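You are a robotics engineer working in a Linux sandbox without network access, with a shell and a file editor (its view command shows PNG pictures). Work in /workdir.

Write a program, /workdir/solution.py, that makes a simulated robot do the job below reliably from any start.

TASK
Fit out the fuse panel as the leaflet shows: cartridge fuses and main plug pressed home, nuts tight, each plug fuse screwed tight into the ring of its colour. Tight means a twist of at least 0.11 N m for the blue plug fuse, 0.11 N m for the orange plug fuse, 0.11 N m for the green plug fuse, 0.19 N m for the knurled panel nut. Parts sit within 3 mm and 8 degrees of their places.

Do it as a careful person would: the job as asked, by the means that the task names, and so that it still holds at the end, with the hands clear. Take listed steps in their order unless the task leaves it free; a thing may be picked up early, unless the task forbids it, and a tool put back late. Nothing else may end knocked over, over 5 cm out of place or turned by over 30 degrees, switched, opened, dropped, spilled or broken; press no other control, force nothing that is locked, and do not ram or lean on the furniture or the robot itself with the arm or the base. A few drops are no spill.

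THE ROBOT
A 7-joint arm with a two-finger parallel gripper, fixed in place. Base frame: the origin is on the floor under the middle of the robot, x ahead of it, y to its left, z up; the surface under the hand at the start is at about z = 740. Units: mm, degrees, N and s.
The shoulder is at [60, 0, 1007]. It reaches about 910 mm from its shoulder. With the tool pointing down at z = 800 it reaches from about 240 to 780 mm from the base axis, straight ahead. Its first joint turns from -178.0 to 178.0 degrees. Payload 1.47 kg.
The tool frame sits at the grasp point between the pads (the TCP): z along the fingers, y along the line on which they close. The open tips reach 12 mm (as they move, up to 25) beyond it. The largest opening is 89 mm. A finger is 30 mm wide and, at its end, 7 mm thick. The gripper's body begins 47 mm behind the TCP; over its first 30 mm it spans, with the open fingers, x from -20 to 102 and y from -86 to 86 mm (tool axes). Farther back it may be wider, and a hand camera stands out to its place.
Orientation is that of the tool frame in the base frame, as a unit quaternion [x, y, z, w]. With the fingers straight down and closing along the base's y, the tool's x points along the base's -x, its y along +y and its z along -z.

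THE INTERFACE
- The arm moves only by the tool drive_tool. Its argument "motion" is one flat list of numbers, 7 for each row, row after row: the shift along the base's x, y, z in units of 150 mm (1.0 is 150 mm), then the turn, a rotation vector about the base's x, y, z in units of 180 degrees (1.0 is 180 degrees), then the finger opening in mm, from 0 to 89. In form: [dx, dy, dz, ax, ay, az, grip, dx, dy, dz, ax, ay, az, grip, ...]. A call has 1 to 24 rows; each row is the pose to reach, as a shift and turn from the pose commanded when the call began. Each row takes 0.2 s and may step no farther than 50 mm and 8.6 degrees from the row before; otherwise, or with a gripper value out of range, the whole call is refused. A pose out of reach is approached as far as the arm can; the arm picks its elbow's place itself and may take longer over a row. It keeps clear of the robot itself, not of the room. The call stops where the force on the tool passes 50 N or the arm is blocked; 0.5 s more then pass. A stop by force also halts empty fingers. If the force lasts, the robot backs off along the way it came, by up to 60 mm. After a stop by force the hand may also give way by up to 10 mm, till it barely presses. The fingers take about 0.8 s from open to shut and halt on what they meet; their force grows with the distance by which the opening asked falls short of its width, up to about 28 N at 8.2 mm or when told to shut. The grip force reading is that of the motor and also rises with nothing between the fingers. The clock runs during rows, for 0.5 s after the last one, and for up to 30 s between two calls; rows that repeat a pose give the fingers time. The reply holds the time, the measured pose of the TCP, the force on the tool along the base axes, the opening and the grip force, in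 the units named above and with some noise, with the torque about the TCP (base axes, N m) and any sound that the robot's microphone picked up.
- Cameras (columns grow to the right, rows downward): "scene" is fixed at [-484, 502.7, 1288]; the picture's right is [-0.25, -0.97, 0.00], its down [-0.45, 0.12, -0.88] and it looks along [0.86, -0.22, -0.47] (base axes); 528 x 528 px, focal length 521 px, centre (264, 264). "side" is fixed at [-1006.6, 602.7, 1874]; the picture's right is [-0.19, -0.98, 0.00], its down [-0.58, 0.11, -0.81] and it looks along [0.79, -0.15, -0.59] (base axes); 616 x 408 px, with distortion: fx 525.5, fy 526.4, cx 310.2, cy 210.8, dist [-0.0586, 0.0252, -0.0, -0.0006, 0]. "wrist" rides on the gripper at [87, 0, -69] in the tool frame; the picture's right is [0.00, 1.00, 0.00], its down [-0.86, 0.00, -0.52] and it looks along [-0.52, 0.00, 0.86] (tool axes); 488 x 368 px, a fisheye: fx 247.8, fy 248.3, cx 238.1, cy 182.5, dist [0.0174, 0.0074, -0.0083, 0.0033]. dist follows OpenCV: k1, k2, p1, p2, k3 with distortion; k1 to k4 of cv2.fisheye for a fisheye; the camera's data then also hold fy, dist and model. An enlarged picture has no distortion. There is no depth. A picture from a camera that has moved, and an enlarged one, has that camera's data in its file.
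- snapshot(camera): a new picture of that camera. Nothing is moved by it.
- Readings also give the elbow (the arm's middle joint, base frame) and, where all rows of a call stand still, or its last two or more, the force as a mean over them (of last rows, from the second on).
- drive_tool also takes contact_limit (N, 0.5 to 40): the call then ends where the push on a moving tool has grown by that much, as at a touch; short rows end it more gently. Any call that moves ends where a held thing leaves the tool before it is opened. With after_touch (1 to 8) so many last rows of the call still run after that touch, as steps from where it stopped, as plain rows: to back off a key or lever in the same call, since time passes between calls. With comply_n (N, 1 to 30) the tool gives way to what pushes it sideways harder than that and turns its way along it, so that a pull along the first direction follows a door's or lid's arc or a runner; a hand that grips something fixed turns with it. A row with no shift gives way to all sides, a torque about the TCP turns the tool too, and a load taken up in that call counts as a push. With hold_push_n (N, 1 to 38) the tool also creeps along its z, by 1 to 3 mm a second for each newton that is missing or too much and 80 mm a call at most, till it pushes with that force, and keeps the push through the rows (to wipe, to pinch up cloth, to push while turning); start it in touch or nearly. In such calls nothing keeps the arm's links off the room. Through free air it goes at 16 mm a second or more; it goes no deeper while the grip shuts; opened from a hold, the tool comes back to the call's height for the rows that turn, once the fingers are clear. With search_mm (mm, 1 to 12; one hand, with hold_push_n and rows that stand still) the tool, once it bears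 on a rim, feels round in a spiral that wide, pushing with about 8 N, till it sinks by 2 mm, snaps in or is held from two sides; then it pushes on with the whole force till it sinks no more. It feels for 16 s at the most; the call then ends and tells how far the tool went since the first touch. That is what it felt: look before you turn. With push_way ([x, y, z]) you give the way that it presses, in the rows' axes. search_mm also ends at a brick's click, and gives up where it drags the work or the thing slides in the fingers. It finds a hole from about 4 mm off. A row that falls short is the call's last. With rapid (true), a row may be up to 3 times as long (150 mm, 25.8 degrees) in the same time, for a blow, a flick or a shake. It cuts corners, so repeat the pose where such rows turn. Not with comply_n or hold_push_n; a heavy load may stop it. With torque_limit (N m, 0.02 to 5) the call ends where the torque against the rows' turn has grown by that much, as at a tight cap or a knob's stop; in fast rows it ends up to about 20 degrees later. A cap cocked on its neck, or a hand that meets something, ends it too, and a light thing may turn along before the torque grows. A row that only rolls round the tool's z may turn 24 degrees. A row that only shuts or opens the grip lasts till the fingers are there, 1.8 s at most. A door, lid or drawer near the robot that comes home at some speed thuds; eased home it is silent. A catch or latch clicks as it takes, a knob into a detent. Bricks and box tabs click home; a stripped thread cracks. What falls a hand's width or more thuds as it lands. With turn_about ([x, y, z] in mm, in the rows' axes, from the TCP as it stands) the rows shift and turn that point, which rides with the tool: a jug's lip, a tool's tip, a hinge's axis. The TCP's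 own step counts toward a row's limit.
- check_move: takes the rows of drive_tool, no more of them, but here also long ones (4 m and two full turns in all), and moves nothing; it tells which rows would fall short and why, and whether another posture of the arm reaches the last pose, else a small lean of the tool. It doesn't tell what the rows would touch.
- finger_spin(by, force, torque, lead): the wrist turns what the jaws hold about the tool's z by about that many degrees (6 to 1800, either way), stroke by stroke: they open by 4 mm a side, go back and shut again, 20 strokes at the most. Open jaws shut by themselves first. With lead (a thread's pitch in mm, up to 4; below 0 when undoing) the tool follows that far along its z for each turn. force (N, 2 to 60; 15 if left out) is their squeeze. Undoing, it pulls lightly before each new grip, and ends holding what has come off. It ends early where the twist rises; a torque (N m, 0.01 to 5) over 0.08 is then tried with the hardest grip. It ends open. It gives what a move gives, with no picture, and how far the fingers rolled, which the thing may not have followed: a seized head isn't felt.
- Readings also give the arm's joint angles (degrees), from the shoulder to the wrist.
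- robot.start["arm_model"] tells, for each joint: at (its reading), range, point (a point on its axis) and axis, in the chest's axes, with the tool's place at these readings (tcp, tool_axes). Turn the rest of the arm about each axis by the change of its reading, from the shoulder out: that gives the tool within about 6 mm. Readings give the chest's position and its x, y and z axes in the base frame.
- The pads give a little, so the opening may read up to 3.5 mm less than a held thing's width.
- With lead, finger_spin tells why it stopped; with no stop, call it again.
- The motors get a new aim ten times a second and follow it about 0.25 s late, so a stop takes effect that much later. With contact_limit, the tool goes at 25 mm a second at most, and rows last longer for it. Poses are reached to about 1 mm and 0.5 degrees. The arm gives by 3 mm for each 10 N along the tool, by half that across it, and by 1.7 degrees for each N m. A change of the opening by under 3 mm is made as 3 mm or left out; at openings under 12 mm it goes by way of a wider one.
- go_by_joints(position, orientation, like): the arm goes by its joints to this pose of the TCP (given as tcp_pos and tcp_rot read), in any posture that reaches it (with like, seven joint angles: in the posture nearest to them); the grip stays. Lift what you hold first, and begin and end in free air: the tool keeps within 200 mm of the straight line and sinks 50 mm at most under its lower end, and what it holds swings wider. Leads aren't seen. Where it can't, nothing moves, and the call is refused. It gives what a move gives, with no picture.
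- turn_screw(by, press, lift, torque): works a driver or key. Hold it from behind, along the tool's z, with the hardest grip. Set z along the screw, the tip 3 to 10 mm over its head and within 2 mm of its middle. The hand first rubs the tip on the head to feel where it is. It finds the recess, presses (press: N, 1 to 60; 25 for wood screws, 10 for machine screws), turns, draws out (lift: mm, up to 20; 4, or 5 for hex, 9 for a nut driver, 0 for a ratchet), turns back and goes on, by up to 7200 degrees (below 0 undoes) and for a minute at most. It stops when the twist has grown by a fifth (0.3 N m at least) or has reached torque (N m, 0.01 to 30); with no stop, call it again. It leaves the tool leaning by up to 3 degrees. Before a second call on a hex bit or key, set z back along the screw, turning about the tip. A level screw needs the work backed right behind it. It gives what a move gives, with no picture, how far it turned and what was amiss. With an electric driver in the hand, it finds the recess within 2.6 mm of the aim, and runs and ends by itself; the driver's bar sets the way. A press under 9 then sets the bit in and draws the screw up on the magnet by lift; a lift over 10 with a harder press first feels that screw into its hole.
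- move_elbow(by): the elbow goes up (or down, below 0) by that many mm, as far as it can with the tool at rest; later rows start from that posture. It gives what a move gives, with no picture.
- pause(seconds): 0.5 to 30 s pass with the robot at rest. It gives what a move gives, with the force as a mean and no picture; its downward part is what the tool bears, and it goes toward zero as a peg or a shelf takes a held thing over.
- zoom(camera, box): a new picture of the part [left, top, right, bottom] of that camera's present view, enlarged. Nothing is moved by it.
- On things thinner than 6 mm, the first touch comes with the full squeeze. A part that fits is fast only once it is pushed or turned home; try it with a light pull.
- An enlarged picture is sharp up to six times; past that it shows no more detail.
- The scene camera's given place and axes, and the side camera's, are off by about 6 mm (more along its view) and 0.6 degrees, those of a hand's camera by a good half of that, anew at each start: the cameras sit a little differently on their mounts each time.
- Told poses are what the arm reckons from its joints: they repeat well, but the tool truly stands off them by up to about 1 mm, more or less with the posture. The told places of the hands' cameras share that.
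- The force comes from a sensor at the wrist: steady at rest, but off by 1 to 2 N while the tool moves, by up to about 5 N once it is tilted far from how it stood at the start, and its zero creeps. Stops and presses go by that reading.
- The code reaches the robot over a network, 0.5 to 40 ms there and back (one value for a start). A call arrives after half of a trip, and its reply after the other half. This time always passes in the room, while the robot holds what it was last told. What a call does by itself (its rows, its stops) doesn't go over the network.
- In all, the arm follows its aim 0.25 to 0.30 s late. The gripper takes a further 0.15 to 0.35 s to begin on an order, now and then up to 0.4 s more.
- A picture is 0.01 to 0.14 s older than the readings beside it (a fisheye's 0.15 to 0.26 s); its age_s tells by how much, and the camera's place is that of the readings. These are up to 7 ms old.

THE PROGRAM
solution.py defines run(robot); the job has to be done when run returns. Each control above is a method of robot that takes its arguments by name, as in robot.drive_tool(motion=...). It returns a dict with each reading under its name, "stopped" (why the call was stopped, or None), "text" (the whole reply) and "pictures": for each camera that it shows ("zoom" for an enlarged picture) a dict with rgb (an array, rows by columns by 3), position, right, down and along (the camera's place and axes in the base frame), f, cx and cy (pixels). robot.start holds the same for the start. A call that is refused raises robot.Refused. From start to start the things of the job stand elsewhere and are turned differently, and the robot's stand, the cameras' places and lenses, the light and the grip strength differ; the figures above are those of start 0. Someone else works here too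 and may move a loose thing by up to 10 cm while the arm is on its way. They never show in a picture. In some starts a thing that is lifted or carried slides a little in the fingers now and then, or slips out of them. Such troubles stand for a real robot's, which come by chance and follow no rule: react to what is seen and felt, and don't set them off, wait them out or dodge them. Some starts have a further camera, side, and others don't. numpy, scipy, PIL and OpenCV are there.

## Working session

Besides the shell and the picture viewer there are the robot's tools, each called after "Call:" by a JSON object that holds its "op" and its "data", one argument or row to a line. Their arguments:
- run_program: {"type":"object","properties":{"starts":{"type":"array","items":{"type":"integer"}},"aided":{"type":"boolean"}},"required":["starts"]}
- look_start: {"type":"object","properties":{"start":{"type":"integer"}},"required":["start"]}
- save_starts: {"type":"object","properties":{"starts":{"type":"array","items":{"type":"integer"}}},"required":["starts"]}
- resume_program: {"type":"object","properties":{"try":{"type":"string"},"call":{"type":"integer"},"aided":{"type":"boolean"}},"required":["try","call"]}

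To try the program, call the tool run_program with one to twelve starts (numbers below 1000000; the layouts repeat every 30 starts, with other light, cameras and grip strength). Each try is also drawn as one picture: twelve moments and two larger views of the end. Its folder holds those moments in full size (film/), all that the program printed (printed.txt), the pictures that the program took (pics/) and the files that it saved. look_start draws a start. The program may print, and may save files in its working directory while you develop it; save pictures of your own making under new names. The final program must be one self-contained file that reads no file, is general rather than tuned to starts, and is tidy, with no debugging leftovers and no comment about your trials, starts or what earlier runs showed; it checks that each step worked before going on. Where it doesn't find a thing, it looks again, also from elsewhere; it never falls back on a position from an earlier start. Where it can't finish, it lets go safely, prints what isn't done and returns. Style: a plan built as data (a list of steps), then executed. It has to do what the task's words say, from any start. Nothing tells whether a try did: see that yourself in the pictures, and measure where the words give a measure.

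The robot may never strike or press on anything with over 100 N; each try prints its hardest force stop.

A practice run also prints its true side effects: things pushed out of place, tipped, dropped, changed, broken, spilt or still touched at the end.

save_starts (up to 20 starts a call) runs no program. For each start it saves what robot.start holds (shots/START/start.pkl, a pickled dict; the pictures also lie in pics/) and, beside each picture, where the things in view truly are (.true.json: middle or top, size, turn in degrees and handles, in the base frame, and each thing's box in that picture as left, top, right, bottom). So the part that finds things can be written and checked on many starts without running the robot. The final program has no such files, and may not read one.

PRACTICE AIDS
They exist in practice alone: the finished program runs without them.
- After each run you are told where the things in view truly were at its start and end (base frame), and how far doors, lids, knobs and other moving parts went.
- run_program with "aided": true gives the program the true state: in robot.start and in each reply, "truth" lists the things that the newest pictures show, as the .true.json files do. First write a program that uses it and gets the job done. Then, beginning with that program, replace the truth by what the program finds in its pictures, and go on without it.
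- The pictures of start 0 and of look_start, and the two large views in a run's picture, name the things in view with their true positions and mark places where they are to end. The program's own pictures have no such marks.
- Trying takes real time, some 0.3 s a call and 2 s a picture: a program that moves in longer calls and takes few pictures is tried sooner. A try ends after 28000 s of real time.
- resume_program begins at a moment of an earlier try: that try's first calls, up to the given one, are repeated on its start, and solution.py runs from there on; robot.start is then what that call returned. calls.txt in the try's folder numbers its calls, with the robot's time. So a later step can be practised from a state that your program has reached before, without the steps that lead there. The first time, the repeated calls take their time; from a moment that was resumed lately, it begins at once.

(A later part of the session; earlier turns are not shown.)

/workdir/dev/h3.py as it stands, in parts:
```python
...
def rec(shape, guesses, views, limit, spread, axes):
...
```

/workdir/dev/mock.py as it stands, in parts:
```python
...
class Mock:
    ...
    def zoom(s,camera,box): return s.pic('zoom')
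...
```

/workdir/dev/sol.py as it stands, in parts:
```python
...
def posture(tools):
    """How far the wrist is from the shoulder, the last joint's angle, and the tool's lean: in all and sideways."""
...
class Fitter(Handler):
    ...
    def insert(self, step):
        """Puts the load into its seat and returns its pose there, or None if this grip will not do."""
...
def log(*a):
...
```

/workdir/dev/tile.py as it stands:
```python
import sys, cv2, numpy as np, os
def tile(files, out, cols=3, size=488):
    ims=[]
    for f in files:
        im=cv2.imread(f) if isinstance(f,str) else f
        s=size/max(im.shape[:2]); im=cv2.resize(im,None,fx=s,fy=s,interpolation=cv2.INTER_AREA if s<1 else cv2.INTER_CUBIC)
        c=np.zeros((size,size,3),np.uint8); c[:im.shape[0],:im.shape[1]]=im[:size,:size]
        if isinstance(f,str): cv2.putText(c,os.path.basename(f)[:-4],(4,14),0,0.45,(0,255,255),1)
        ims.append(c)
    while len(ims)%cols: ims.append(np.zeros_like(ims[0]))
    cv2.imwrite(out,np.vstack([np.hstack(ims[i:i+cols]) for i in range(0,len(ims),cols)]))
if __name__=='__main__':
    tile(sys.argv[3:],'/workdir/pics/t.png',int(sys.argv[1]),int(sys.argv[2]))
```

Call:
{"op": "run_program", "data": {
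  "starts": [30,31,32,33,34,35,36,37,38,39],
  "aided": true
}}

```text
start 30: the program ran to its end; ended at 275 s after 170 calls; force stops 0; side effects: none; picture: runs/018_start30/film.png
truly, at the start (base frame, mm): panel cover middle [344.0, 288.0, 751.0], turned -46.0 degrees; cartridge fuse middle [204.0, 498.0, 761.0], turned -45.0 degrees; cartridge fuse middle [237.0, 532.0, 761.0], turned -45.0 degrees; knurled panel nut middle [243.0, 460.0, 755.0], turned -2.0 degrees; knurled panel nut middle [165.0, 462.0, 755.0], turned -64.0 degrees; blue plug fuse middle [483.0, 122.0, 758.0], turned -39.0 degrees; orange plug fuse middle [562.0, 28.0, 758.0], turned -65.0 degrees; green plug fuse middle [742.0, 245.0, 758.0], turned 136.0 degrees; blue plug fuse middle [640.0, 68.0, 758.0], turned 43.0 degrees; main plug middle [97.0, 549.0, 762.0], turned 165.0 degrees; fuse panel middle [463.0, 421.0, 763.0], turned -45.0 degrees; drilled fuse block middle [587.0, 191.0, 751.0], turned -45.0 degrees; fuse panel leaflet middle [549.0, 642.0, 873.0], turned -34.0 degrees; fuse parts board middle [224.0, 519.0, 752.0], turned -45.0 degrees
truly, at the end (base frame, mm): panel cover middle [344.0, 288.0, 751.0], turned -46.0 degrees; cartridge fuse middle [376.0, 471.0, 763.0], turned 135.0 degrees; cartridge fuse middle [413.0, 508.0, 763.0], turned 135.0 degrees; knurled panel nut middle [244.0, 461.0, 755.0], turned -2.0 degrees; knurled panel nut middle [166.0, 462.0, 755.0], turned -64.0 degrees; blue plug fuse middle [483.0, 122.0, 758.0], turned -39.0 degrees; orange plug fuse middle [562.0, 28.0, 758.0], turned -65.0 degrees; green plug fuse middle [742.0, 245.0, 758.0], turned 136.0 degrees; blue plug fuse middle [640.0, 68.0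, 758.0], turned 43.0 degrees; main plug middle [97.0, 549.0, 762.0], turned 165.0 degrees; fuse panel middle [463.0, 421.0, 763.0], turned -45.0 degrees; fuse parts board middle [225.0, 520.0, 752.0], turned -45.0 degrees; drilled fuse block middle [587.0, 191.0, 751.0], turned -45.0 degrees; fuse panel leaflet middle [549.0, 642.0, 873.0], turned -34.0 degrees
truly, parts that move: green mailer right inner wall turns from 90 (shut) to 0 (open) degrees: -0 at the start, -0 to -0 on the way, -0 at the end; green mailer right wall top turns from 90 (shut) to 0 (open) degrees: -0 at the start, -0 to -0 on the way, -0 at the end; green mailer right outer wall turns from 90 (shut) to 0 (open) degrees: -0 at the start, -0 to -0 on the way, -0 at the end; green mailer right front ear turns from 90 (shut) to 0 (open) degrees: -0 at the start, -0 to -0 on the way, -0 at the end; green mailer right back ear turns from 90 (shut) to 0 (open) degrees: 0 at the start, 0 to 0 on the way, 0 at the end
cartridge fuse 1: test drop
done: cartridge fuse 1
cartridge fuse 2: test drop
done: cartridge fuse 2

start 31: the program ran to its end; ended at 426 s after 267 calls; force stops 0; side effects: none; picture: runs/018_start31/film.png
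truly, at the start (base frame, mm): panel cover middle [493.0, 34.0, 751.0], turned -87.0 degrees; cartridge fuse middle [562.0, 278.0, 761.0], turned -93.0 degrees; cartridge fuse middle [610.0, 275.0, 761.0], turned -93.0 degrees; knurled panel nut middle [836.0, 224.0, 747.0], turned 72.0 degrees; knurled panel nut middle [558.0, 399.0, 747.0], turned -55.0 degrees; blue plug fuse middle [577.0, -332.0, 758.0], turned 58.0 degrees; orange plug fuse middle [661.0, -344.0, 758.0], turned 3.0 degrees; green plug fuse middle [738.0, -200.0, 758.0], turned 107.0 degrees; blue plug fuse middle [480.0, -262.0, 758.0], turned -34.0 degrees; main plug middle [765.0, 329.0, 762.0], turned 35.0 degrees; drilled fuse block middle [600.0, -230.0, 751.0], turned -90.0 degrees
truly, at the end (base frame, mm): panel cover middle [493.0, 34.0, 751.0], turned -87.0 degrees; cartridge fuse middle [701.0, 117.0, 763.0], turned -90.0 degrees; cartridge fuse middle [649.0, 118.0, 763.0], turned -90.0 degrees; knurled panel nut middle [836.0, 224.0, 747.0], turned 72.0 degrees; knurled panel nut middle [558.0, 399.0, 747.0], turned -55.0 degrees; blue plug fuse middle [577.0, -332.0, 758.0], turned 58.0 degrees; orange plug fuse middle [661.0, -344.0, 758.0], turned 3.0 degrees; green plug fuse middle [738.0, -200.0, 758.0], turned 107.0 degrees; blue plug fuse middle [480.0, -262.0, 758.0], turned -34.0 degrees; main plug middle [765.0, 329.0, 762.0], turned 35.0 degrees; fuse panel middle [675.0, 20.0, 763.0], turned -90.0 degrees; fuse parts board middle [592.0, 276.0, 752.0], turned -93.0 degrees; drilled fuse block middle [600.0, -230.0, 751.0], turned -90.0 degrees
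truly, parts that move: green mailer right inner wall turns from 90 (shut) to 0 (open) degrees: -0 at the start, -0 to -0 on the way, -0 at the end; green mailer right wall top turns from 90 (shut) to 0 (open) degrees: -0 at the start, -0 to -0 on the way, -0 at the end; green mailer right outer wall turns from 90 (shut) to 0 (open) degrees: -0 at the start, -0 to -0 on the way, -0 at the end; green mailer right back ear turns from 90 (shut) to 0 (open) degrees: 0 at the start, 0 to 0 on the way, 0 at the end; green mailer right front ear turns from 90 (shut) to 0 (open) degrees: -0 at the start, -0 to -0 on the way, -0 at the end
cartridge fuse 1: test drop
cartridge fuse 1: there is no place to set the cartridge fuse down
  while setting it down: there is no place to set the cartridge fuse down
cartridge fuse 1: the fingers did not close on the part
done: cartridge fuse 1
cartridge fuse 2: test drop
done: cartridge fuse 2

start 32: the program ran to its end; ended at 322 s after 201 calls; force stops 0; side effects: none; picture: runs/018_start32/film.png
truly, at the start (base frame, mm): panel cover middle [378.0, 267.0, 751.0], turned -38.0 degrees; cartridge fuse middle [248.0, 489.0, 761.0], turned -45.0 degrees; cartridge fuse middle [282.0, 523.0, 761.0], turned -45.0 degrees; knurled panel nut middle [189.0, 362.0, 747.0], turned 38.0 degrees; knurled panel nut middle [169.0, 566.0, 747.0], turned -173.0 degrees; blue plug fuse middle [701.0, 87.0, 758.0], turned -140.0 degrees; orange plug fuse middle [751.0, 128.0, 758.0], turned -14.0 degrees; green plug fuse middle [567.0, 78.0, 758.0], turned -114.0 degrees; blue plug fuse middle [712.0, 227.0, 758.0], turned -20.0 degrees; main plug middle [485.0, 610.0, 762.0], turned -119.0 degrees; fuse panel middle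 [499.0, 385.0, 763.0], turned -45.0 degrees; fuse parts board middle [269.0, 509.0, 752.0], turned -45.0 degrees
truly, at the end (base frame, mm): panel cover middle [378.0, 267.0, 751.0], turned -38.0 degrees; cartridge fuse middle [375.0, 436.0, 754.0], turned -56.0 degrees; cartridge fuse middle [449.0, 472.0, 763.0], turned -45.0 degrees; knurled panel nut middle [189.0, 362.0, 747.0], turned 38.0 degrees; knurled panel nut middle [169.0, 566.0, 747.0], turned -173.0 degrees; blue plug fuse middle [701.0, 87.0, 758.0], turned -140.0 degrees; orange plug fuse middle [751.0, 128.0, 758.0], turned -14.0 degrees; green plug fuse middle [567.0, 78.0, 758.0], turned -114.0 degrees; blue plug fuse middle [712.0, 227.0, 758.0], turned -20.0 degrees; main plug middle [485.0, 610.0, 762.0], turned -119.0 degrees; fuse panel middle [499.0, 385.0, 763.0], turned -45.0 degrees; fuse parts board middle [270.0, 510.0, 752.0], turned -45.0 degrees; drilled fuse block middle [622.0, 156.0, 751.0], turned -45.0 degrees; fuse panel leaflet middle [741.0, 478.0, 873.0], turned -57.0 degrees
truly, parts that move: green mailer right inner wall turns from 90 (shut) to 0 (open) degrees: -0 at the start, -0 to -0 on the way, -0 at the end; green mailer right wall top turns from 90 (shut) to 0 (open) degrees: -0 at the start, -0 to -0 on the way, -0 at the end; green mailer right outer wall turns from 90 (shut) to 0 (open) degrees: -0 at the start, -0 to -0 on the way, -0 at the end; green mailer right front ear turns from 90 (shut) to 0 (open) degrees: -0 at the start, -0 to -0 on the way, -0 at the end; green mailer right back ear turns from 90 (shut) to 0 (open) degrees: 0 at the start, 0 to 0 on the way, 0 at the end; green mailer right lid wing turns from 90 (shut) to 0 (open) degrees: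 0 at the start, 0 to 0 on the way, 0 at the end
cartridge fuse 1: test drop
done: cartridge fuse 1
cartridge fuse 2: test drop
cartridge fuse 2: the cartridge fuse cannot be gripped where it lies
cartridge fuse 2: the cartridge fuse cannot be gripped where it lies
cartridge fuse 2: the cartridge fuse cannot be gripped where it lies
not done: cartridge fuse 2

start 33: the program ran to its end; ended at 266 s after 154 calls; force stops 0; side effects: none; picture: runs/018_start33/film.png
truly, at the start (base frame, mm): panel cover middle [379.0, 184.0, 751.0], turned -45.0 degrees; cartridge fuse middle [242.0, 435.0, 761.0], turned -45.0 degrees; cartridge fuse middle [276.0, 469.0, 761.0], turned -45.0 degrees; knurled panel nut middle [339.0, 618.0, 747.0], turned 3.0 degrees; knurled panel nut middle [193.0, 285.0, 747.0], turned -112.0 degrees; blue plug fuse middle [663.0, -14.0, 758.0], turned 12.0 degrees; orange plug fuse middle [748.0, 137.0, 758.0], turned 97.0 degrees; green plug fuse middle [594.0, -37.0, 758.0], turned 38.0 degrees; blue plug fuse middle [700.0, 181.0, 758.0], turned -36.0 degrees; main plug middle [240.0, 543.0, 762.0], turned 164.0 degrees; fuse parts board middle [263.0, 456.0, 752.0], turned -45.0 degrees; fuse panel middle [499.0, 315.0, 763.0], turned -45.0 degrees; fuse panel leaflet middle [670.0, 483.0, 873.0], turned -46.0 degrees
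truly, at the end (base frame, mm): panel cover middle [379.0, 184.0, 751.0], turned -45.0 degrees; cartridge fuse middle [242.0, 435.0, 761.0], turned -45.0 degrees; cartridge fuse middle [436.0, 384.0, 757.0], turned -44.0 degrees; knurled panel nut middle [339.0, 618.0, 747.0], turned 3.0 degrees; knurled panel nut middle [193.0, 285.0, 747.0], turned -112.0 degrees; blue plug fuse middle [663.0, -14.0, 758.0], turned 12.0 degrees; orange plug fuse middle [748.0, 137.0, 758.0], turned 97.0 degrees; green plug fuse middle [594.0, -37.0, 758.0], turned 38.0 degrees; blue plug fuse middle [700.0, 181.0, 758.0], turned -36.0 degrees; main plug middle [240.0, 543.0, 762.0], turned 164.0 degrees; fuse panel middle [499.0, 315.0, 763.0], turned -45.0 degrees; fuse parts board middle [263.0, 456.0, 752.0], turned -45.0 degrees; drilled fuse block middle [622.0, 85.0, 751.0], turned -45.0 degrees; fuse panel leaflet middle [670.0, 483.0, 873.0], turned -46.0 degrees
truly, parts that move: green mailer right inner wall turns from 90 (shut) to 0 (open) degrees: -0 at the start, -0 to -0 on the way, -0 at the end; green mailer right wall top turns from 90 (shut) to 0 (open) degrees: -0 at the start, -0 to -0 on the way, -0 at the end; green mailer right outer wall turns from 90 (shut) to 0 (open) degrees: -0 at the start, -0 to -0 on the way, -0 at the end; green mailer right front ear turns from 90 (shut) to 0 (open) degrees: -0 at the start, -0 to -0 on the way, -0 at the end; green mailer right back ear turns from 90 (shut) to 0 (open) degrees: 0 at the start, 0 to 0 on the way, 0 at the end
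cartridge fuse 1: test drop
cartridge fuse 1: the arm did not get there (stopped in row 4: the held thing left the tool; the commanded pose is now the measured one)
cartridge fuse 1: the fingers did not close on the part
cartridge fuse 1: the fingers did not close on the part
not done: cartridge fuse 1, cartridge fuse 2

start 34: the program ran to its end; ended at 370 s after 229 calls; force stops 0; side effects: none; picture: runs/018_start34/film.png
truly, at the start (base frame, mm): panel cover middle [368.0, 256.0, 751.0], turned -45.0 degrees; cartridge fuse middle [242.0, 467.0, 761.0], turned -41.0 degrees; cartridge fuse middle [273.0, 503.0, 761.0], turned -41.0 degrees; knurled panel nut middle [70.0, 532.0, 747.0], turned -42.0 degrees; knurled panel nut middle [198.0, 621.0, 747.0], turned -99.0 degrees; blue plug fuse middle [499.0, 90.0, 758.0], turned -87.0 degrees; orange plug fuse middle [727.0, 106.0, 758.0], turned 19.0 degrees; green plug fuse middle [562.0, 43.0, 758.0], turned -175.0 degrees; blue plug fuse middle [752.0, 213.0, 758.0], turned 71.0 degrees; main plug middle [332.0, 671.0, 762.0], turned -139.0 degrees; drilled fuse block middle [622.0, 156.0, 751.0], turned -45.0 degrees
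truly, at the end (base frame, mm): panel cover middle [368.0, 256.0, 751.0], turned -45.0 degrees; cartridge fuse middle [448.0, 473.0, 763.0], turned 135.0 degrees; cartridge fuse middle [378.0, 457.0, 754.0], turned 58.0 degrees; knurled panel nut middle [70.0, 532.0, 747.0], turned -42.0 degrees; knurled panel nut middle [198.0, 621.0, 747.0], turned -99.0 degrees; blue plug fuse middle [499.0, 90.0, 758.0], turned -87.0 degrees; orange plug fuse middle [727.0, 106.0, 758.0], turned 19.0 degrees; green plug fuse middle [562.0, 43.0, 758.0], turned -175.0 degrees; blue plug fuse middle [752.0, 213.0, 758.0], turned 71.0 degrees; main plug middle [332.0, 671.0, 762.0], turned -139.0 degrees; fuse panel middle [499.0, 385.0, 763.0], turned -45.0 degrees; fuse parts board middle [262.0, 489.0, 752.0], turned -41.0 degrees; drilled fuse block middle [622.0, 156.0, 751.0], turned -45.0 degrees; fuse panel leaflet middle [641.0, 563.0, 873.0], turned -59.0 degrees
truly, parts that move: green mailer right inner wall turns from 90 (shut) to 0 (open) degrees: -0 at the start, -0 to -0 on the way, -0 at the end; green mailer right wall top turns from 90 (shut) to 0 (open) degrees: -0 at the start, -0 to -0 on the way, -0 at the end; green mailer right outer wall turns from 90 (shut) to 0 (open) degrees: -0 at the start, -0 to -0 on the way, -0 at the end; green mailer right front ear turns from 90 (shut) to 0 (open) degrees: -0 at the start, -0 to -0 on the way, -0 at the end; green mailer right back ear turns from 90 (shut) to 0 (open) degrees: 0 at the start, 0 to 0 on the way, 0 at the end
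cartridge fuse 1: test drop
done: cartridge fuse 1
cartridge fuse 2: test drop
cartridge fuse 2: the cartridge fuse did not come up
cartridge fuse 2: the cartridge fuse cannot be gripped where it lies
cartridge fuse 2: the cartridge fuse cannot be gripped where it lies
not done: cartridge fuse 2

start 35: the program ran to its end; ended at 281 s after 182 calls; force stops 0; side effects: none; picture: runs/018_start35/film.png
truly, at the start (base frame, mm): panel cover middle [342.0, 372.0, 751.0], turned -40.0 degrees; cartridge fuse middle [234.0, 614.0, 761.0], turned -42.0 degrees; cartridge fuse middle [266.0, 650.0, 761.0], turned -42.0 degrees; knurled panel nut middle [141.0, 679.0, 747.0], turned -81.0 degrees; knurled panel nut middle [60.0, 688.0, 747.0], turned -129.0 degrees; blue plug fuse middle [666.0, 365.0, 758.0], turned -21.0 degrees; orange plug fuse middle [562.0, 83.0, 758.0], turned -42.0 degrees; green plug fuse middle [725.0, 326.0, 758.0], turned 178.0 degrees; blue plug fuse middle [526.0, 151.0, 758.0], turned -50.0 degrees; main plug middle [207.0, 526.0, 770.0], turned -56.0 degrees; fuse parts board middle [253.0, 636.0, 752.0], turned -42.0 degrees; green mailer right inner wall middle [3.0, 786.0, 741.0], turned to -0.0 degrees (shut 90.0, open 0.0); green mailer right front ear middle [-115.0, 787.0, 741.0], turned to -0.0 degrees (shut 90.0, open 0.0)
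truly, at the end (base frame, mm): panel cover middle [342.0, 372.0, 751.0], turned -40.0 degrees; cartridge fuse middle [376.0, 542.0, 763.0], turned -45.0 degrees; cartridge fuse middle [413.0, 578.0, 763.0], turned -45.0 degrees; knurled panel nut middle [141.0, 679.0, 747.0], turned -81.0 degrees; knurled panel nut middle [60.0, 688.0, 747.0], turned -129.0 degrees; blue plug fuse middle [666.0, 365.0, 758.0], turned -21.0 degrees; orange plug fuse middle [562.0, 83.0, 758.0], turned -42.0 degrees; green plug fuse middle [725.0, 326.0, 758.0], turned 178.0 degrees; blue plug fuse middle [526.0, 151.0, 758.0], turned -50.0 degrees; main plug middle [208.0, 527.0, 770.0], turned -56.0 degrees; fuse panel middle [463.0, 491.0, 763.0], turned -45.0 degrees; fuse parts board middle [254.0, 637.0, 752.0], turned -42.0 degrees; drilled fuse block middle [587.0, 262.0, 751.0], turned -45.0 degrees; fuse panel leaflet middle [686.0, 596.0, 873.0], turned -39.0 degrees
truly, parts that move: green mailer right inner wall turns from 90 (shut) to 0 (open) degrees: -0 at the start, -0 to -0 on the way, -0 at the end; green mailer right front ear turns from 90 (shut) to 0 (open) degrees: -0 at the start, -0 to -0 on the way, -0 at the end; green mailer right wall top turns from 90 (shut) to 0 (open) degrees: -0 at the start, -0 to -0 on the way, -0 at the end; green mailer right outer wall turns from 90 (shut) to 0 (open) degrees: -0 at the start, -0 to -0 on the way, -0 at the end; green mailer right back ear turns from 90 (shut) to 0 (open) degrees: 0 at the start, 0 to 0 on the way, 0 at the end
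cartridge fuse 1: test drop
done: cartridge fuse 1
cartridge fuse 2: test drop
done: cartridge fuse 2

start 36: the program ran to its end; ended at 340 s after 202 calls; force stops 0; side effects: none; picture: runs/018_start36/film.png
truly, at the start (base frame, mm): panel cover middle [419.0, 154.0, 751.0], turned 129.0 degrees; cartridge fuse middle [284.0, 383.0, 761.0], turned -45.0 degrees; cartridge fuse middle [317.0, 416.0, 761.0], turned -45.0 degrees; knurled panel nut middle [229.0, 453.0, 747.0], turned 155.0 degrees; knurled panel nut middle [436.0, 553.0, 747.0], turned 28.0 degrees; blue plug fuse middle [632.0, -97.0, 758.0], turned -2.0 degrees; orange plug fuse middle [763.0, -5.0, 758.0], turned -81.0 degrees; green plug fuse middle [705.0, 163.0, 758.0], turned 40.0 degrees; blue plug fuse middle [529.0, -47.0, 758.0], turned 145.0 degrees; main plug middle [464.0, 508.0, 758.0], turned 71.0 degrees; drilled fuse block middle [658.0, 49.0, 751.0], turned -45.0 degrees
truly, at the end (base frame, mm): panel cover middle [419.0, 154.0, 751.0], turned 129.0 degrees; cartridge fuse middle [412.0, 331.0, 754.0], turned 121.0 degrees; cartridge fuse middle [484.0, 366.0, 763.0], turned 135.0 degrees; knurled panel nut middle [229.0, 453.0, 747.0], turned 155.0 degrees; knurled panel nut middle [436.0, 553.0, 747.0], turned 28.0 degrees; blue plug fuse middle [632.0, -97.0, 758.0], turned -2.0 degrees; orange plug fuse middle [763.0, -5.0, 758.0], turned -81.0 degrees; green plug fuse middle [705.0, 163.0, 758.0], turned 40.0 degrees; blue plug fuse middle [529.0, -47.0, 758.0], turned 145.0 degrees; main plug middle [464.0, 508.0, 758.0], turned 71.0 degrees; fuse panel middle [534.0, 279.0, 763.0], turned -45.0 degrees; fuse parts board middle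 [305.0, 405.0, 752.0], turned -45.0 degrees; drilled fuse block middle [658.0, 49.0, 751.0], turned -45.0 degrees; fuse panel leaflet middle [721.0, 437.0, 873.0], turned -33.0 degrees
truly, parts that move: green mailer right inner wall turns from 90 (shut) to 0 (open) degrees: -0 at the start, -0 to -0 on the way, -0 at the end; green mailer right wall top turns from 90 (shut) to 0 (open) degrees: -0 at the start, -0 to -0 on the way, -0 at the end; green mailer right outer wall turns from 90 (shut) to 0 (open) degrees: -0 at the start, -0 to -0 on the way, -0 at the end; green mailer right front ear turns from 90 (shut) to 0 (open) degrees: -0 at the start, -0 to -0 on the way, -0 at the end; green mailer right back ear turns from 90 (shut) to 0 (open) degrees: 0 at the start, 0 to 0 on the way, 0 at the end
cartridge fuse 1: test drop
done: cartridge fuse 1
cartridge fuse 2: test drop
cartridge fuse 2: the cartridge fuse cannot be gripped where it lies
cartridge fuse 2: the cartridge fuse cannot be gripped where it lies
cartridge fuse 2: the cartridge fuse cannot be gripped where it lies
not done: cartridge fuse 2

start 37: the program ran to its end; ended at 289 s after 182 calls; force stops 0; side effects: none; picture: runs/018_start37/film.png
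truly, at the start (base frame, mm): panel cover middle [498.0, 222.0, 751.0], turned -42.0 degrees; cartridge fuse middle [354.0, 453.0, 761.0], turned -45.0 degrees; cartridge fuse middle [388.0, 487.0, 761.0], turned -45.0 degrees; knurled panel nut middle [506.0, 552.0, 747.0], turned -5.0 degrees; knurled panel nut middle [447.0, 453.0, 751.0], turned -167.0 degrees; blue plug fuse middle [713.0, -10.0, 758.0], turned -146.0 degrees; orange plug fuse middle [823.0, 243.0, 758.0], turned -20.0 degrees; green plug fuse middle [786.0, 33.0, 755.0], turned 33.0 degrees; blue plug fuse middle [613.0, 26.0, 758.0], turned -131.0 degrees; main plug middle [291.0, 349.0, 762.0], turned -61.0 degrees
truly, at the end (base frame, mm): panel cover middle [498.0, 222.0, 751.0], turned -42.0 degrees; cartridge fuse middle [518.0, 400.0, 763.0], turned 135.0 degrees; cartridge fuse middle [554.0, 437.0, 763.0], turned 135.0 degrees; knurled panel nut middle [506.0, 552.0, 747.0], turned -5.0 degrees; knurled panel nut middle [447.0, 453.0, 751.0], turned -167.0 degrees; blue plug fuse middle [713.0, -10.0, 758.0], turned -146.0 degrees; orange plug fuse middle [823.0, 243.0, 758.0], turned -20.0 degrees; green plug fuse middle [786.0, 33.0, 755.0], turned 33.0 degrees; blue plug fuse middle [613.0, 26.0, 758.0], turned -131.0 degrees; main plug middle [291.0, 349.0, 762.0], turned -61.0 degrees; fuse panel middle [605.0, 350.0, 763.0], turned -45.0 degrees; fuse parts board middle [376.0, 475.0, 752.0], turned -45.0 degrees; drilled fuse block middle [728.0, 120.0, 751.0], turned -45.0 degrees; fuse panel leaflet middle [749.0, 533.0, 873.0], turned -51.0 degrees
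truly, parts that move: green mailer right inner wall turns from 90 (shut) to 0 (open) degrees: -0 at the start, -0 to -0 on the way, -0 at the end; green mailer right wall top turns from 90 (shut) to 0 (open) degrees: -0 at the start, -0 to -0 on the way, -0 at the end; green mailer right outer wall turns from 90 (shut) to 0 (open) degrees: -0 at the start, -0 to -0 on the way, -0 at the end; green mailer right front ear turns from 90 (shut) to 0 (open) degrees: -0 at the start, -0 to -0 on the way, -0 at the end; green mailer right back ear turns from 90 (shut) to 0 (open) degrees: 0 at the start, 0 to 0 on the way, 0 at the end
cartridge fuse 1: test drop
done: cartridge fuse 1
cartridge fuse 2: test drop
done: cartridge fuse 2

start 38: the program ran to its end; ended at 221 s after 129 calls; force stops 0; side effects: none; picture: runs/018_start38/film.png
truly, at the start (base frame, mm): panel cover middle [374.0, 258.0, 751.0], turned -42.0 degrees; cartridge fuse middle [238.0, 518.0, 761.0], turned -38.0 degrees; cartridge fuse middle [268.0, 556.0, 761.0], turned -38.0 degrees; knurled panel nut middle [170.0, 389.0, 747.0], turned -148.0 degrees; knurled panel nut middle [283.0, 661.0, 755.0], turned 71.0 degrees; blue plug fuse middle [599.0, 21.0, 758.0], turned -104.0 degrees; orange plug fuse middle [752.0, 129.0, 758.0], turned 51.0 degrees; green plug fuse middle [692.0, 65.0, 758.0], turned -172.0 degrees; blue plug fuse middle [725.0, 204.0, 758.0], turned -79.0 degrees; main plug middle [113.0, 421.0, 762.0], turned 120.0 degrees; drilled fuse block middle [622.0, 156.0, 751.0], turned -45.0 degrees; fuse panel middle [499.0, 385.0, 763.0], turned -45.0 degrees
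truly, at the end (base frame, mm): panel cover middle [374.0, 258.0, 751.0], turned -42.0 degrees; cartridge fuse middle [238.0, 518.0, 761.0], turned -38.0 degrees; cartridge fuse middle [460.0, 502.0, 754.0], turned 135.0 degrees; knurled panel nut middle [170.0, 389.0, 747.0], turned -148.0 degrees; knurled panel nut middle [283.0, 660.0, 755.0], turned 71.0 degrees; blue plug fuse middle [599.0, 21.0, 758.0], turned -104.0 degrees; orange plug fuse middle [752.0, 129.0, 758.0], turned 51.0 degrees; green plug fuse middle [692.0, 65.0, 758.0], turned -172.0 degrees; blue plug fuse middle [725.0, 204.0, 758.0], turned -79.0 degrees; main plug middle [113.0, 421.0, 762.0], turned 120.0 degrees; fuse panel middle [499.0, 385.0, 763.0], turned -45.0 degrees; fuse parts board middle [256.0, 540.0, 752.0], turned -38.0 degrees; drilled fuse block middle [622.0, 156.0, 751.0], turned -45.0 degrees; fuse panel leaflet middle [690.0, 532.0, 873.0], turned -60.0 degrees
truly, parts that move: green mailer right inner wall turns from 90 (shut) to 0 (open) degrees: -0 at the start, -0 to -0 on the way, -0 at the end; green mailer right wall top turns from 90 (shut) to 0 (open) degrees: -0 at the start, -0 to -0 on the way, -0 at the end; green mailer right outer wall turns from 90 (shut) to 0 (open) degrees: -0 at the start, -0 to -0 on the way, -0 at the end; green mailer right front ear turns from 90 (shut) to 0 (open) degrees: -0 at the start, -0 to -0 on the way, -0 at the end; green mailer right back ear turns from 90 (shut) to 0 (open) degrees: 0 at the start, 0 to 0 on the way, 0 at the end
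cartridge fuse 1: test drop
cartridge fuse 1: the cartridge fuse cannot be gripped where it lies
cartridge fuse 1: the cartridge fuse cannot be gripped where it lies
cartridge fuse 1: the cartridge fuse cannot be gripped where it lies
not done: cartridge fuse 1, cartridge fuse 2

start 39: the program ran to its end; ended at 495 s after 298 calls; force stops 0; side effects: none; picture: runs/018_start39/film.png
truly, at the start (base frame, mm): panel cover middle [257.0, 317.0, 751.0], turned -44.0 degrees; cartridge fuse middle [142.0, 524.0, 761.0], turned -45.0 degrees; cartridge fuse middle [176.0, 558.0, 761.0], turned -45.0 degrees; knurled panel nut middle [61.0, 450.0, 747.0], turned 54.0 degrees; knurled panel nut middle [98.0, 594.0, 747.0], turned 84.0 degrees; blue plug fuse middle [625.0, 166.0, 758.0], turned -130.0 degrees; orange plug fuse middle [659.0, 381.0, 758.0], turned -132.0 degrees; green plug fuse middle [501.0, 53.0, 758.0], turned 133.0 degrees; blue plug fuse middle [401.0, 142.0, 758.0], turned 40.0 degrees; main plug middle [190.0, 715.0, 758.0], turned -93.0 degrees; fuse parts board middle [163.0, 544.0, 752.0], turned -45.0 degrees; fuse panel middle [392.0, 421.0, 763.0], turned -45.0 degrees; green mailer right inner wall middle [-67.0, 715.0, 741.0], turned to -0.0 degrees (shut 90.0, open 0.0)
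truly, at the end (base frame, mm): panel cover middle [257.0, 317.0, 751.0], turned -44.0 degrees; cartridge fuse middle [342.0, 508.0, 763.0], turned 135.0 degrees; cartridge fuse middle [234.0, 517.0, 747.0], turned 32.0 degrees; knurled panel nut middle [61.0, 450.0, 747.0], turned 54.0 degrees; knurled panel nut middle [98.0, 594.0, 747.0], turned 84.0 degrees; blue plug fuse middle [625.0, 166.0, 758.0], turned -130.0 degrees; orange plug fuse middle [659.0, 381.0, 758.0], turned -132.0 degrees; green plug fuse middle [501.0, 53.0, 758.0], turned 133.0 degrees; blue plug fuse middle [401.0, 142.0, 758.0], turned 40.0 degrees; main plug middle [190.0, 715.0, 758.0], turned -93.0 degrees; fuse panel middle [392.0, 421.0, 763.0], turned -45.0 degrees; fuse parts board middle [161.0, 546.0, 752.0], turned -45.0 degrees; drilled fuse block middle [516.0, 191.0, 751.0], turned -45.0 degrees; fuse panel leaflet middle [475.0, 667.0, 873.0], turned -38.0 degrees
truly, parts that move: green mailer right inner wall turns from 90 (shut) to 0 (open) degrees: -0 at the start, -0 to -0 on the way, -0 at the end; green mailer right wall top turns from 90 (shut) to 0 (open) degrees: -0 at the start, -0 to -0 on the way, -0 at the end; green mailer right outer wall turns from 90 (shut) to 0 (open) degrees: -0 at the start, -0 to -0 on the way, -0 at the end; green mailer right front ear turns from 90 (shut) to 0 (open) degrees: -0 at the start, -0 to -0 on the way, -0 at the end; green mailer right back ear turns from 90 (shut) to 0 (open) degrees: 0 at the start, 0 to 0 on the way, 0 at the end
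cartridge fuse 1: test drop
cartridge fuse 1: the fingers did not close on the part
cartridge fuse 1: the arm did not get there (stopped in row 23: the held thing left the tool; the commanded pose is now the measured one)
done: cartridge fuse 1
cartridge fuse 2: test drop
cartridge fuse 2: the fingers did not close on the part
cartridge fuse 2: the fingers did not close on the part
cartridge fuse 2: the fingers did not close on the part
not done: cartridge fuse 2
```

```bash
cd /workdir; cat > dev/rec.sh <<'E'
#!/bin/bash
# rec.sh RUNPREFIX : what happened after each drop or trouble
for d in /workdir/runs/$1*; do echo "## $(basename $d)"; grep -E 'TEST DROP|examine|grip cost|>> |left the tool|set down|rest |pulled' $d/log.txt | awk '/TEST DROP|>> [^d]/{p=1} />> done/{p=0} p' | grep -v -e 'test drop' -e 'not done' -e '>> .*left the tool' | awk '/examine/{e=$0; next} {if(e!=""){print e; e=""} print}' | sed -e 's#/[0-9]* # #' -e 's/  */ /g' -e 's/\[ /[/g' -e 's/ \]/]/g' -e 's/cartridge fuse//g' -e 's/ posture.*//' -e 's/TEST DROP at \(\[[^]]*\]\).*/DROP \1/' -e "s/! .'stopped in row.*left the tool.*/SLIP/" -e 's/ err \(\[[^]]*\]\).*/ e\1/' -e 's/>> [^:]*: />> /' -e 's/\.[0-9][0-9] / /g' -e 's/ onward/ on/' -e 's/width [0-9]* //' -e 's/examine  *[0-9]*/ex/' | cut -c1-110 | tr '\n' '|' | cut -c1-${2:-900}; echo; done
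E
bash dev/rec.sh 018
```

```text
## 018_start30
86 DROP [-98.8 23.7 87.5]|125 grip cost 5 on -6 gap 16 pitch 94.00|206 DROP [-97.1 -26.9 56.9]|

## 018_start31
82 DROP [-130.4 -3.1 86.9]|123 ex at [-109.9 -7.2 34.9] tilt 0.4 e[0.4 0. 0.9]|123 grip cost 221 on 179 gap 16 pitch 130.00|140 rest 90 35.22|145 >> there is no place to set the  down|148 >> there is no place to set the  down|199 ex at [-368.4 -49. 6.9] tilt 90.2 e[0.3 -0.4 0.8]|199 grip cost 0 on -4 gap 16 pitch 90.00|210 >> the fingers did not close on the part|254 ex at [-438.2 -26.8 6.9] tilt 90.2 e[0.8 -0.3 0.9]|254 grip cost 93 on 29 gap 16 pitch 88.00|326 DROP [-124.3 -33.4 56.]|368 ex at [-123.4 -33.2 31.8] tilt 89.6 e[0.2 -0.5 0.7]|368 grip cost 28 on -4 gap 8 pitch 90.00|

## 018_start32
82 DROP [-108.4 19.5 87.1]|118 grip cost 110 on 28 gap 8 pitch 88.00|189 DROP [-127. -41.4 56.8]|234 ex at [-123.2 -51.7 13.8] tilt 90.1 e[0.5 0.1 -0.3]|234 >> the  cannot be gripped where it lies|275 ex at [-123.1 -51.5 14.2] tilt 90.1 e[0.6 0.1 0.1]|275 >> the  cannot be gripped where it lies|316 ex at [-123.3 -51.8 14.3] tilt 90.0 e[0.4 0.3 0.2]|316 >> the  cannot be gripped where it lies|

## 018_start33
82 DROP [-87.6 -7.1 56.9]|128 ex at [-94.4 0.7 16.3] tilt 90.5 e[-1.1 0.1 -0.3]|128 grip cost 249 on 165 gap 16 pitch 60.00|143 rest 90 14.61|146 SLIP|189 ex at [-92.7 -8.2 16.9] tilt 89.9 e[-0.7 0.3 0.4]|189 grip cost 248 on 165 gap 16 pitch 60.00|202 SLIP|202 >> the fingers did not close on the part|245 ex at [-93.2 -1.2 16.7] tilt 89.7 e[-0.7 0.3 0.2]|245 grip cost 299 on 165 gap 16 pitch 60.00|258 >> the fingers did not close on the part|

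## 018_start34
86 DROP [-82.5 -18.9 56.4]|130 ex at [-84.5 -25.9 26.7] tilt 66.9 e[0.6 0.4 0.9]|130 grip cost 78 on -7 gap 16 pitch 88.00|208 DROP [-134.2 -38.8 57.]|250 ex at [-131.9 -40.3 26.4] tilt 59.2 e[-0. 0.5 0.6]|250 grip cost 261 on 155 gap 8 pitch 80.00|264 SLIP|264 >> the  did not come up|324 ex at [-135.7 -35.4 13.5] tilt 90.5 e[-0.3 -0.5 -0.3]|324 >> the  cannot be gripped where it lies|364 ex at [-136.1 -35.5 14.2] tilt 89.9 e[-0.5 -0.3 0.3]|364 >> the  cannot be gripped where it lies|

## 018_start35
80 DROP [-101.9 24.7 86.9]|118 grip cost 17 on -3 gap 16 pitch 86.00|195 DROP [-109.4 -30.8 56.1]|231 grip cost 116 on 8 gap 8 pitch 88.00|

## 018_start36
85 DROP [-108.2 19.6 86.7]|122 grip cost 39 on 0 gap 16 pitch 86.00|204 DROP [-124.8 -39.8 56.9]|250 ex at [-123.5 -50. 14.] tilt 89.8 e[-0.5 -0.1 0.2]|250 >> the  cannot be gripped where it lies|292 ex at [-123.6 -50.1 14.] tilt 90.0 e[-0.5 -0.1 0.3]|292 >> the  cannot be gripped where it lies|334 ex at [-122.9 -50.2 13.6] tilt 89.9 e[-0.3 -0.2 -0.1]|334 >> the  cannot be gripped where it lies|

## 018_start37
86 DROP [-100.3 23.7 87.4]|122 grip cost -1 on -5 gap 16 pitch 90.00|195 DROP [-148.5 -52.5 56.9]|237 ex at [-149.4 -53.2 42.2] tilt 90.0 e[-0.4 0.5 1.3]|237 grip cost -4 on -5 gap 16 pitch 90.00|

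## 018_start38
88 DROP [-143.9 8.1 86.]|130 ex at [-110.2 55.2 13.8] tilt 90.0 e[-0.7 -0.5 0.6]|130 >> the  cannot be gripped where it lies|172 ex at [-110.1 55.3 13.9] tilt 90.2 e[-0.7 -0.7 0.6]|172 >> the  cannot be gripped where it lies|213 ex at [-110.4 55.1 13.9] tilt 90.0 e[-0.9 -0.4 0.6]|213 >> the  cannot be gripped where it lies|

## 018_start39
82 DROP [-80. -30.8 56.7]|129 ex at [-85.1 -25.6 26.1] tilt 67.0 e[-1. -0. -0.]|129 grip cost 37 on -5 gap 16 pitch 86.00|141 >> the fingers did not close on the part|183 ex at [-85.4 -25.4 26.1] tilt 66.6 e[-1.2 -0. -0.]|183 grip cost 41 on -6 gap 16 pitch 94.00|208 SLIP|249 ex at [-98.9 14.2 24.7] tilt 107.8 e[-1.7 -0.4 0.5]|249 grip cost 55 on -6 gap 8 pitch 88.00|319 DROP [-157.8 -38.2 56.4]|360 ex at [-176.9 -45.4 6.8] tilt 90.4 e[-1.3 -1.3 -0.4]|360 grip cost 244 on 160 gap 16 pitch 70.00|374 >> the fingers did not close on the part|418 ex at [-180.4 -43.7 7.4] tilt 90.5 e[-1.6 -0.5 0.2]|418 grip cost 259 on 165 gap 8 pitch 60.00|431 >> the fingers did not close on the part|472 ex at [-179.8 -44.3 7.6] tilt 90.4 e[-1.4 -0.3 0.4]|472 grip cost 290 on 160 gap 16 pitch 70.00|486 >> the fingers did not close on the part|
```

```bash
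cd /workdir; python3 - <<'E'
import sys; sys.path.insert(0,'dev')
from data import *
ims=[]
for s in (32,38):
    fs=sorted(glob.glob(f'runs/018_start{s}/d*_fuse.jpg')); ims.append(cv2.resize(cv2.imread(fs[-1]),(700,350)))
fs=sorted(glob.glob('runs/018_start38/pics/*zoom.png'))
ims=np.hstack([np.vstack(ims),cv2.resize(cv2.imread(fs[0]),(700,700))])
cv2.imwrite('pics/t.png',ims)
E
```

```text
(no output)
```

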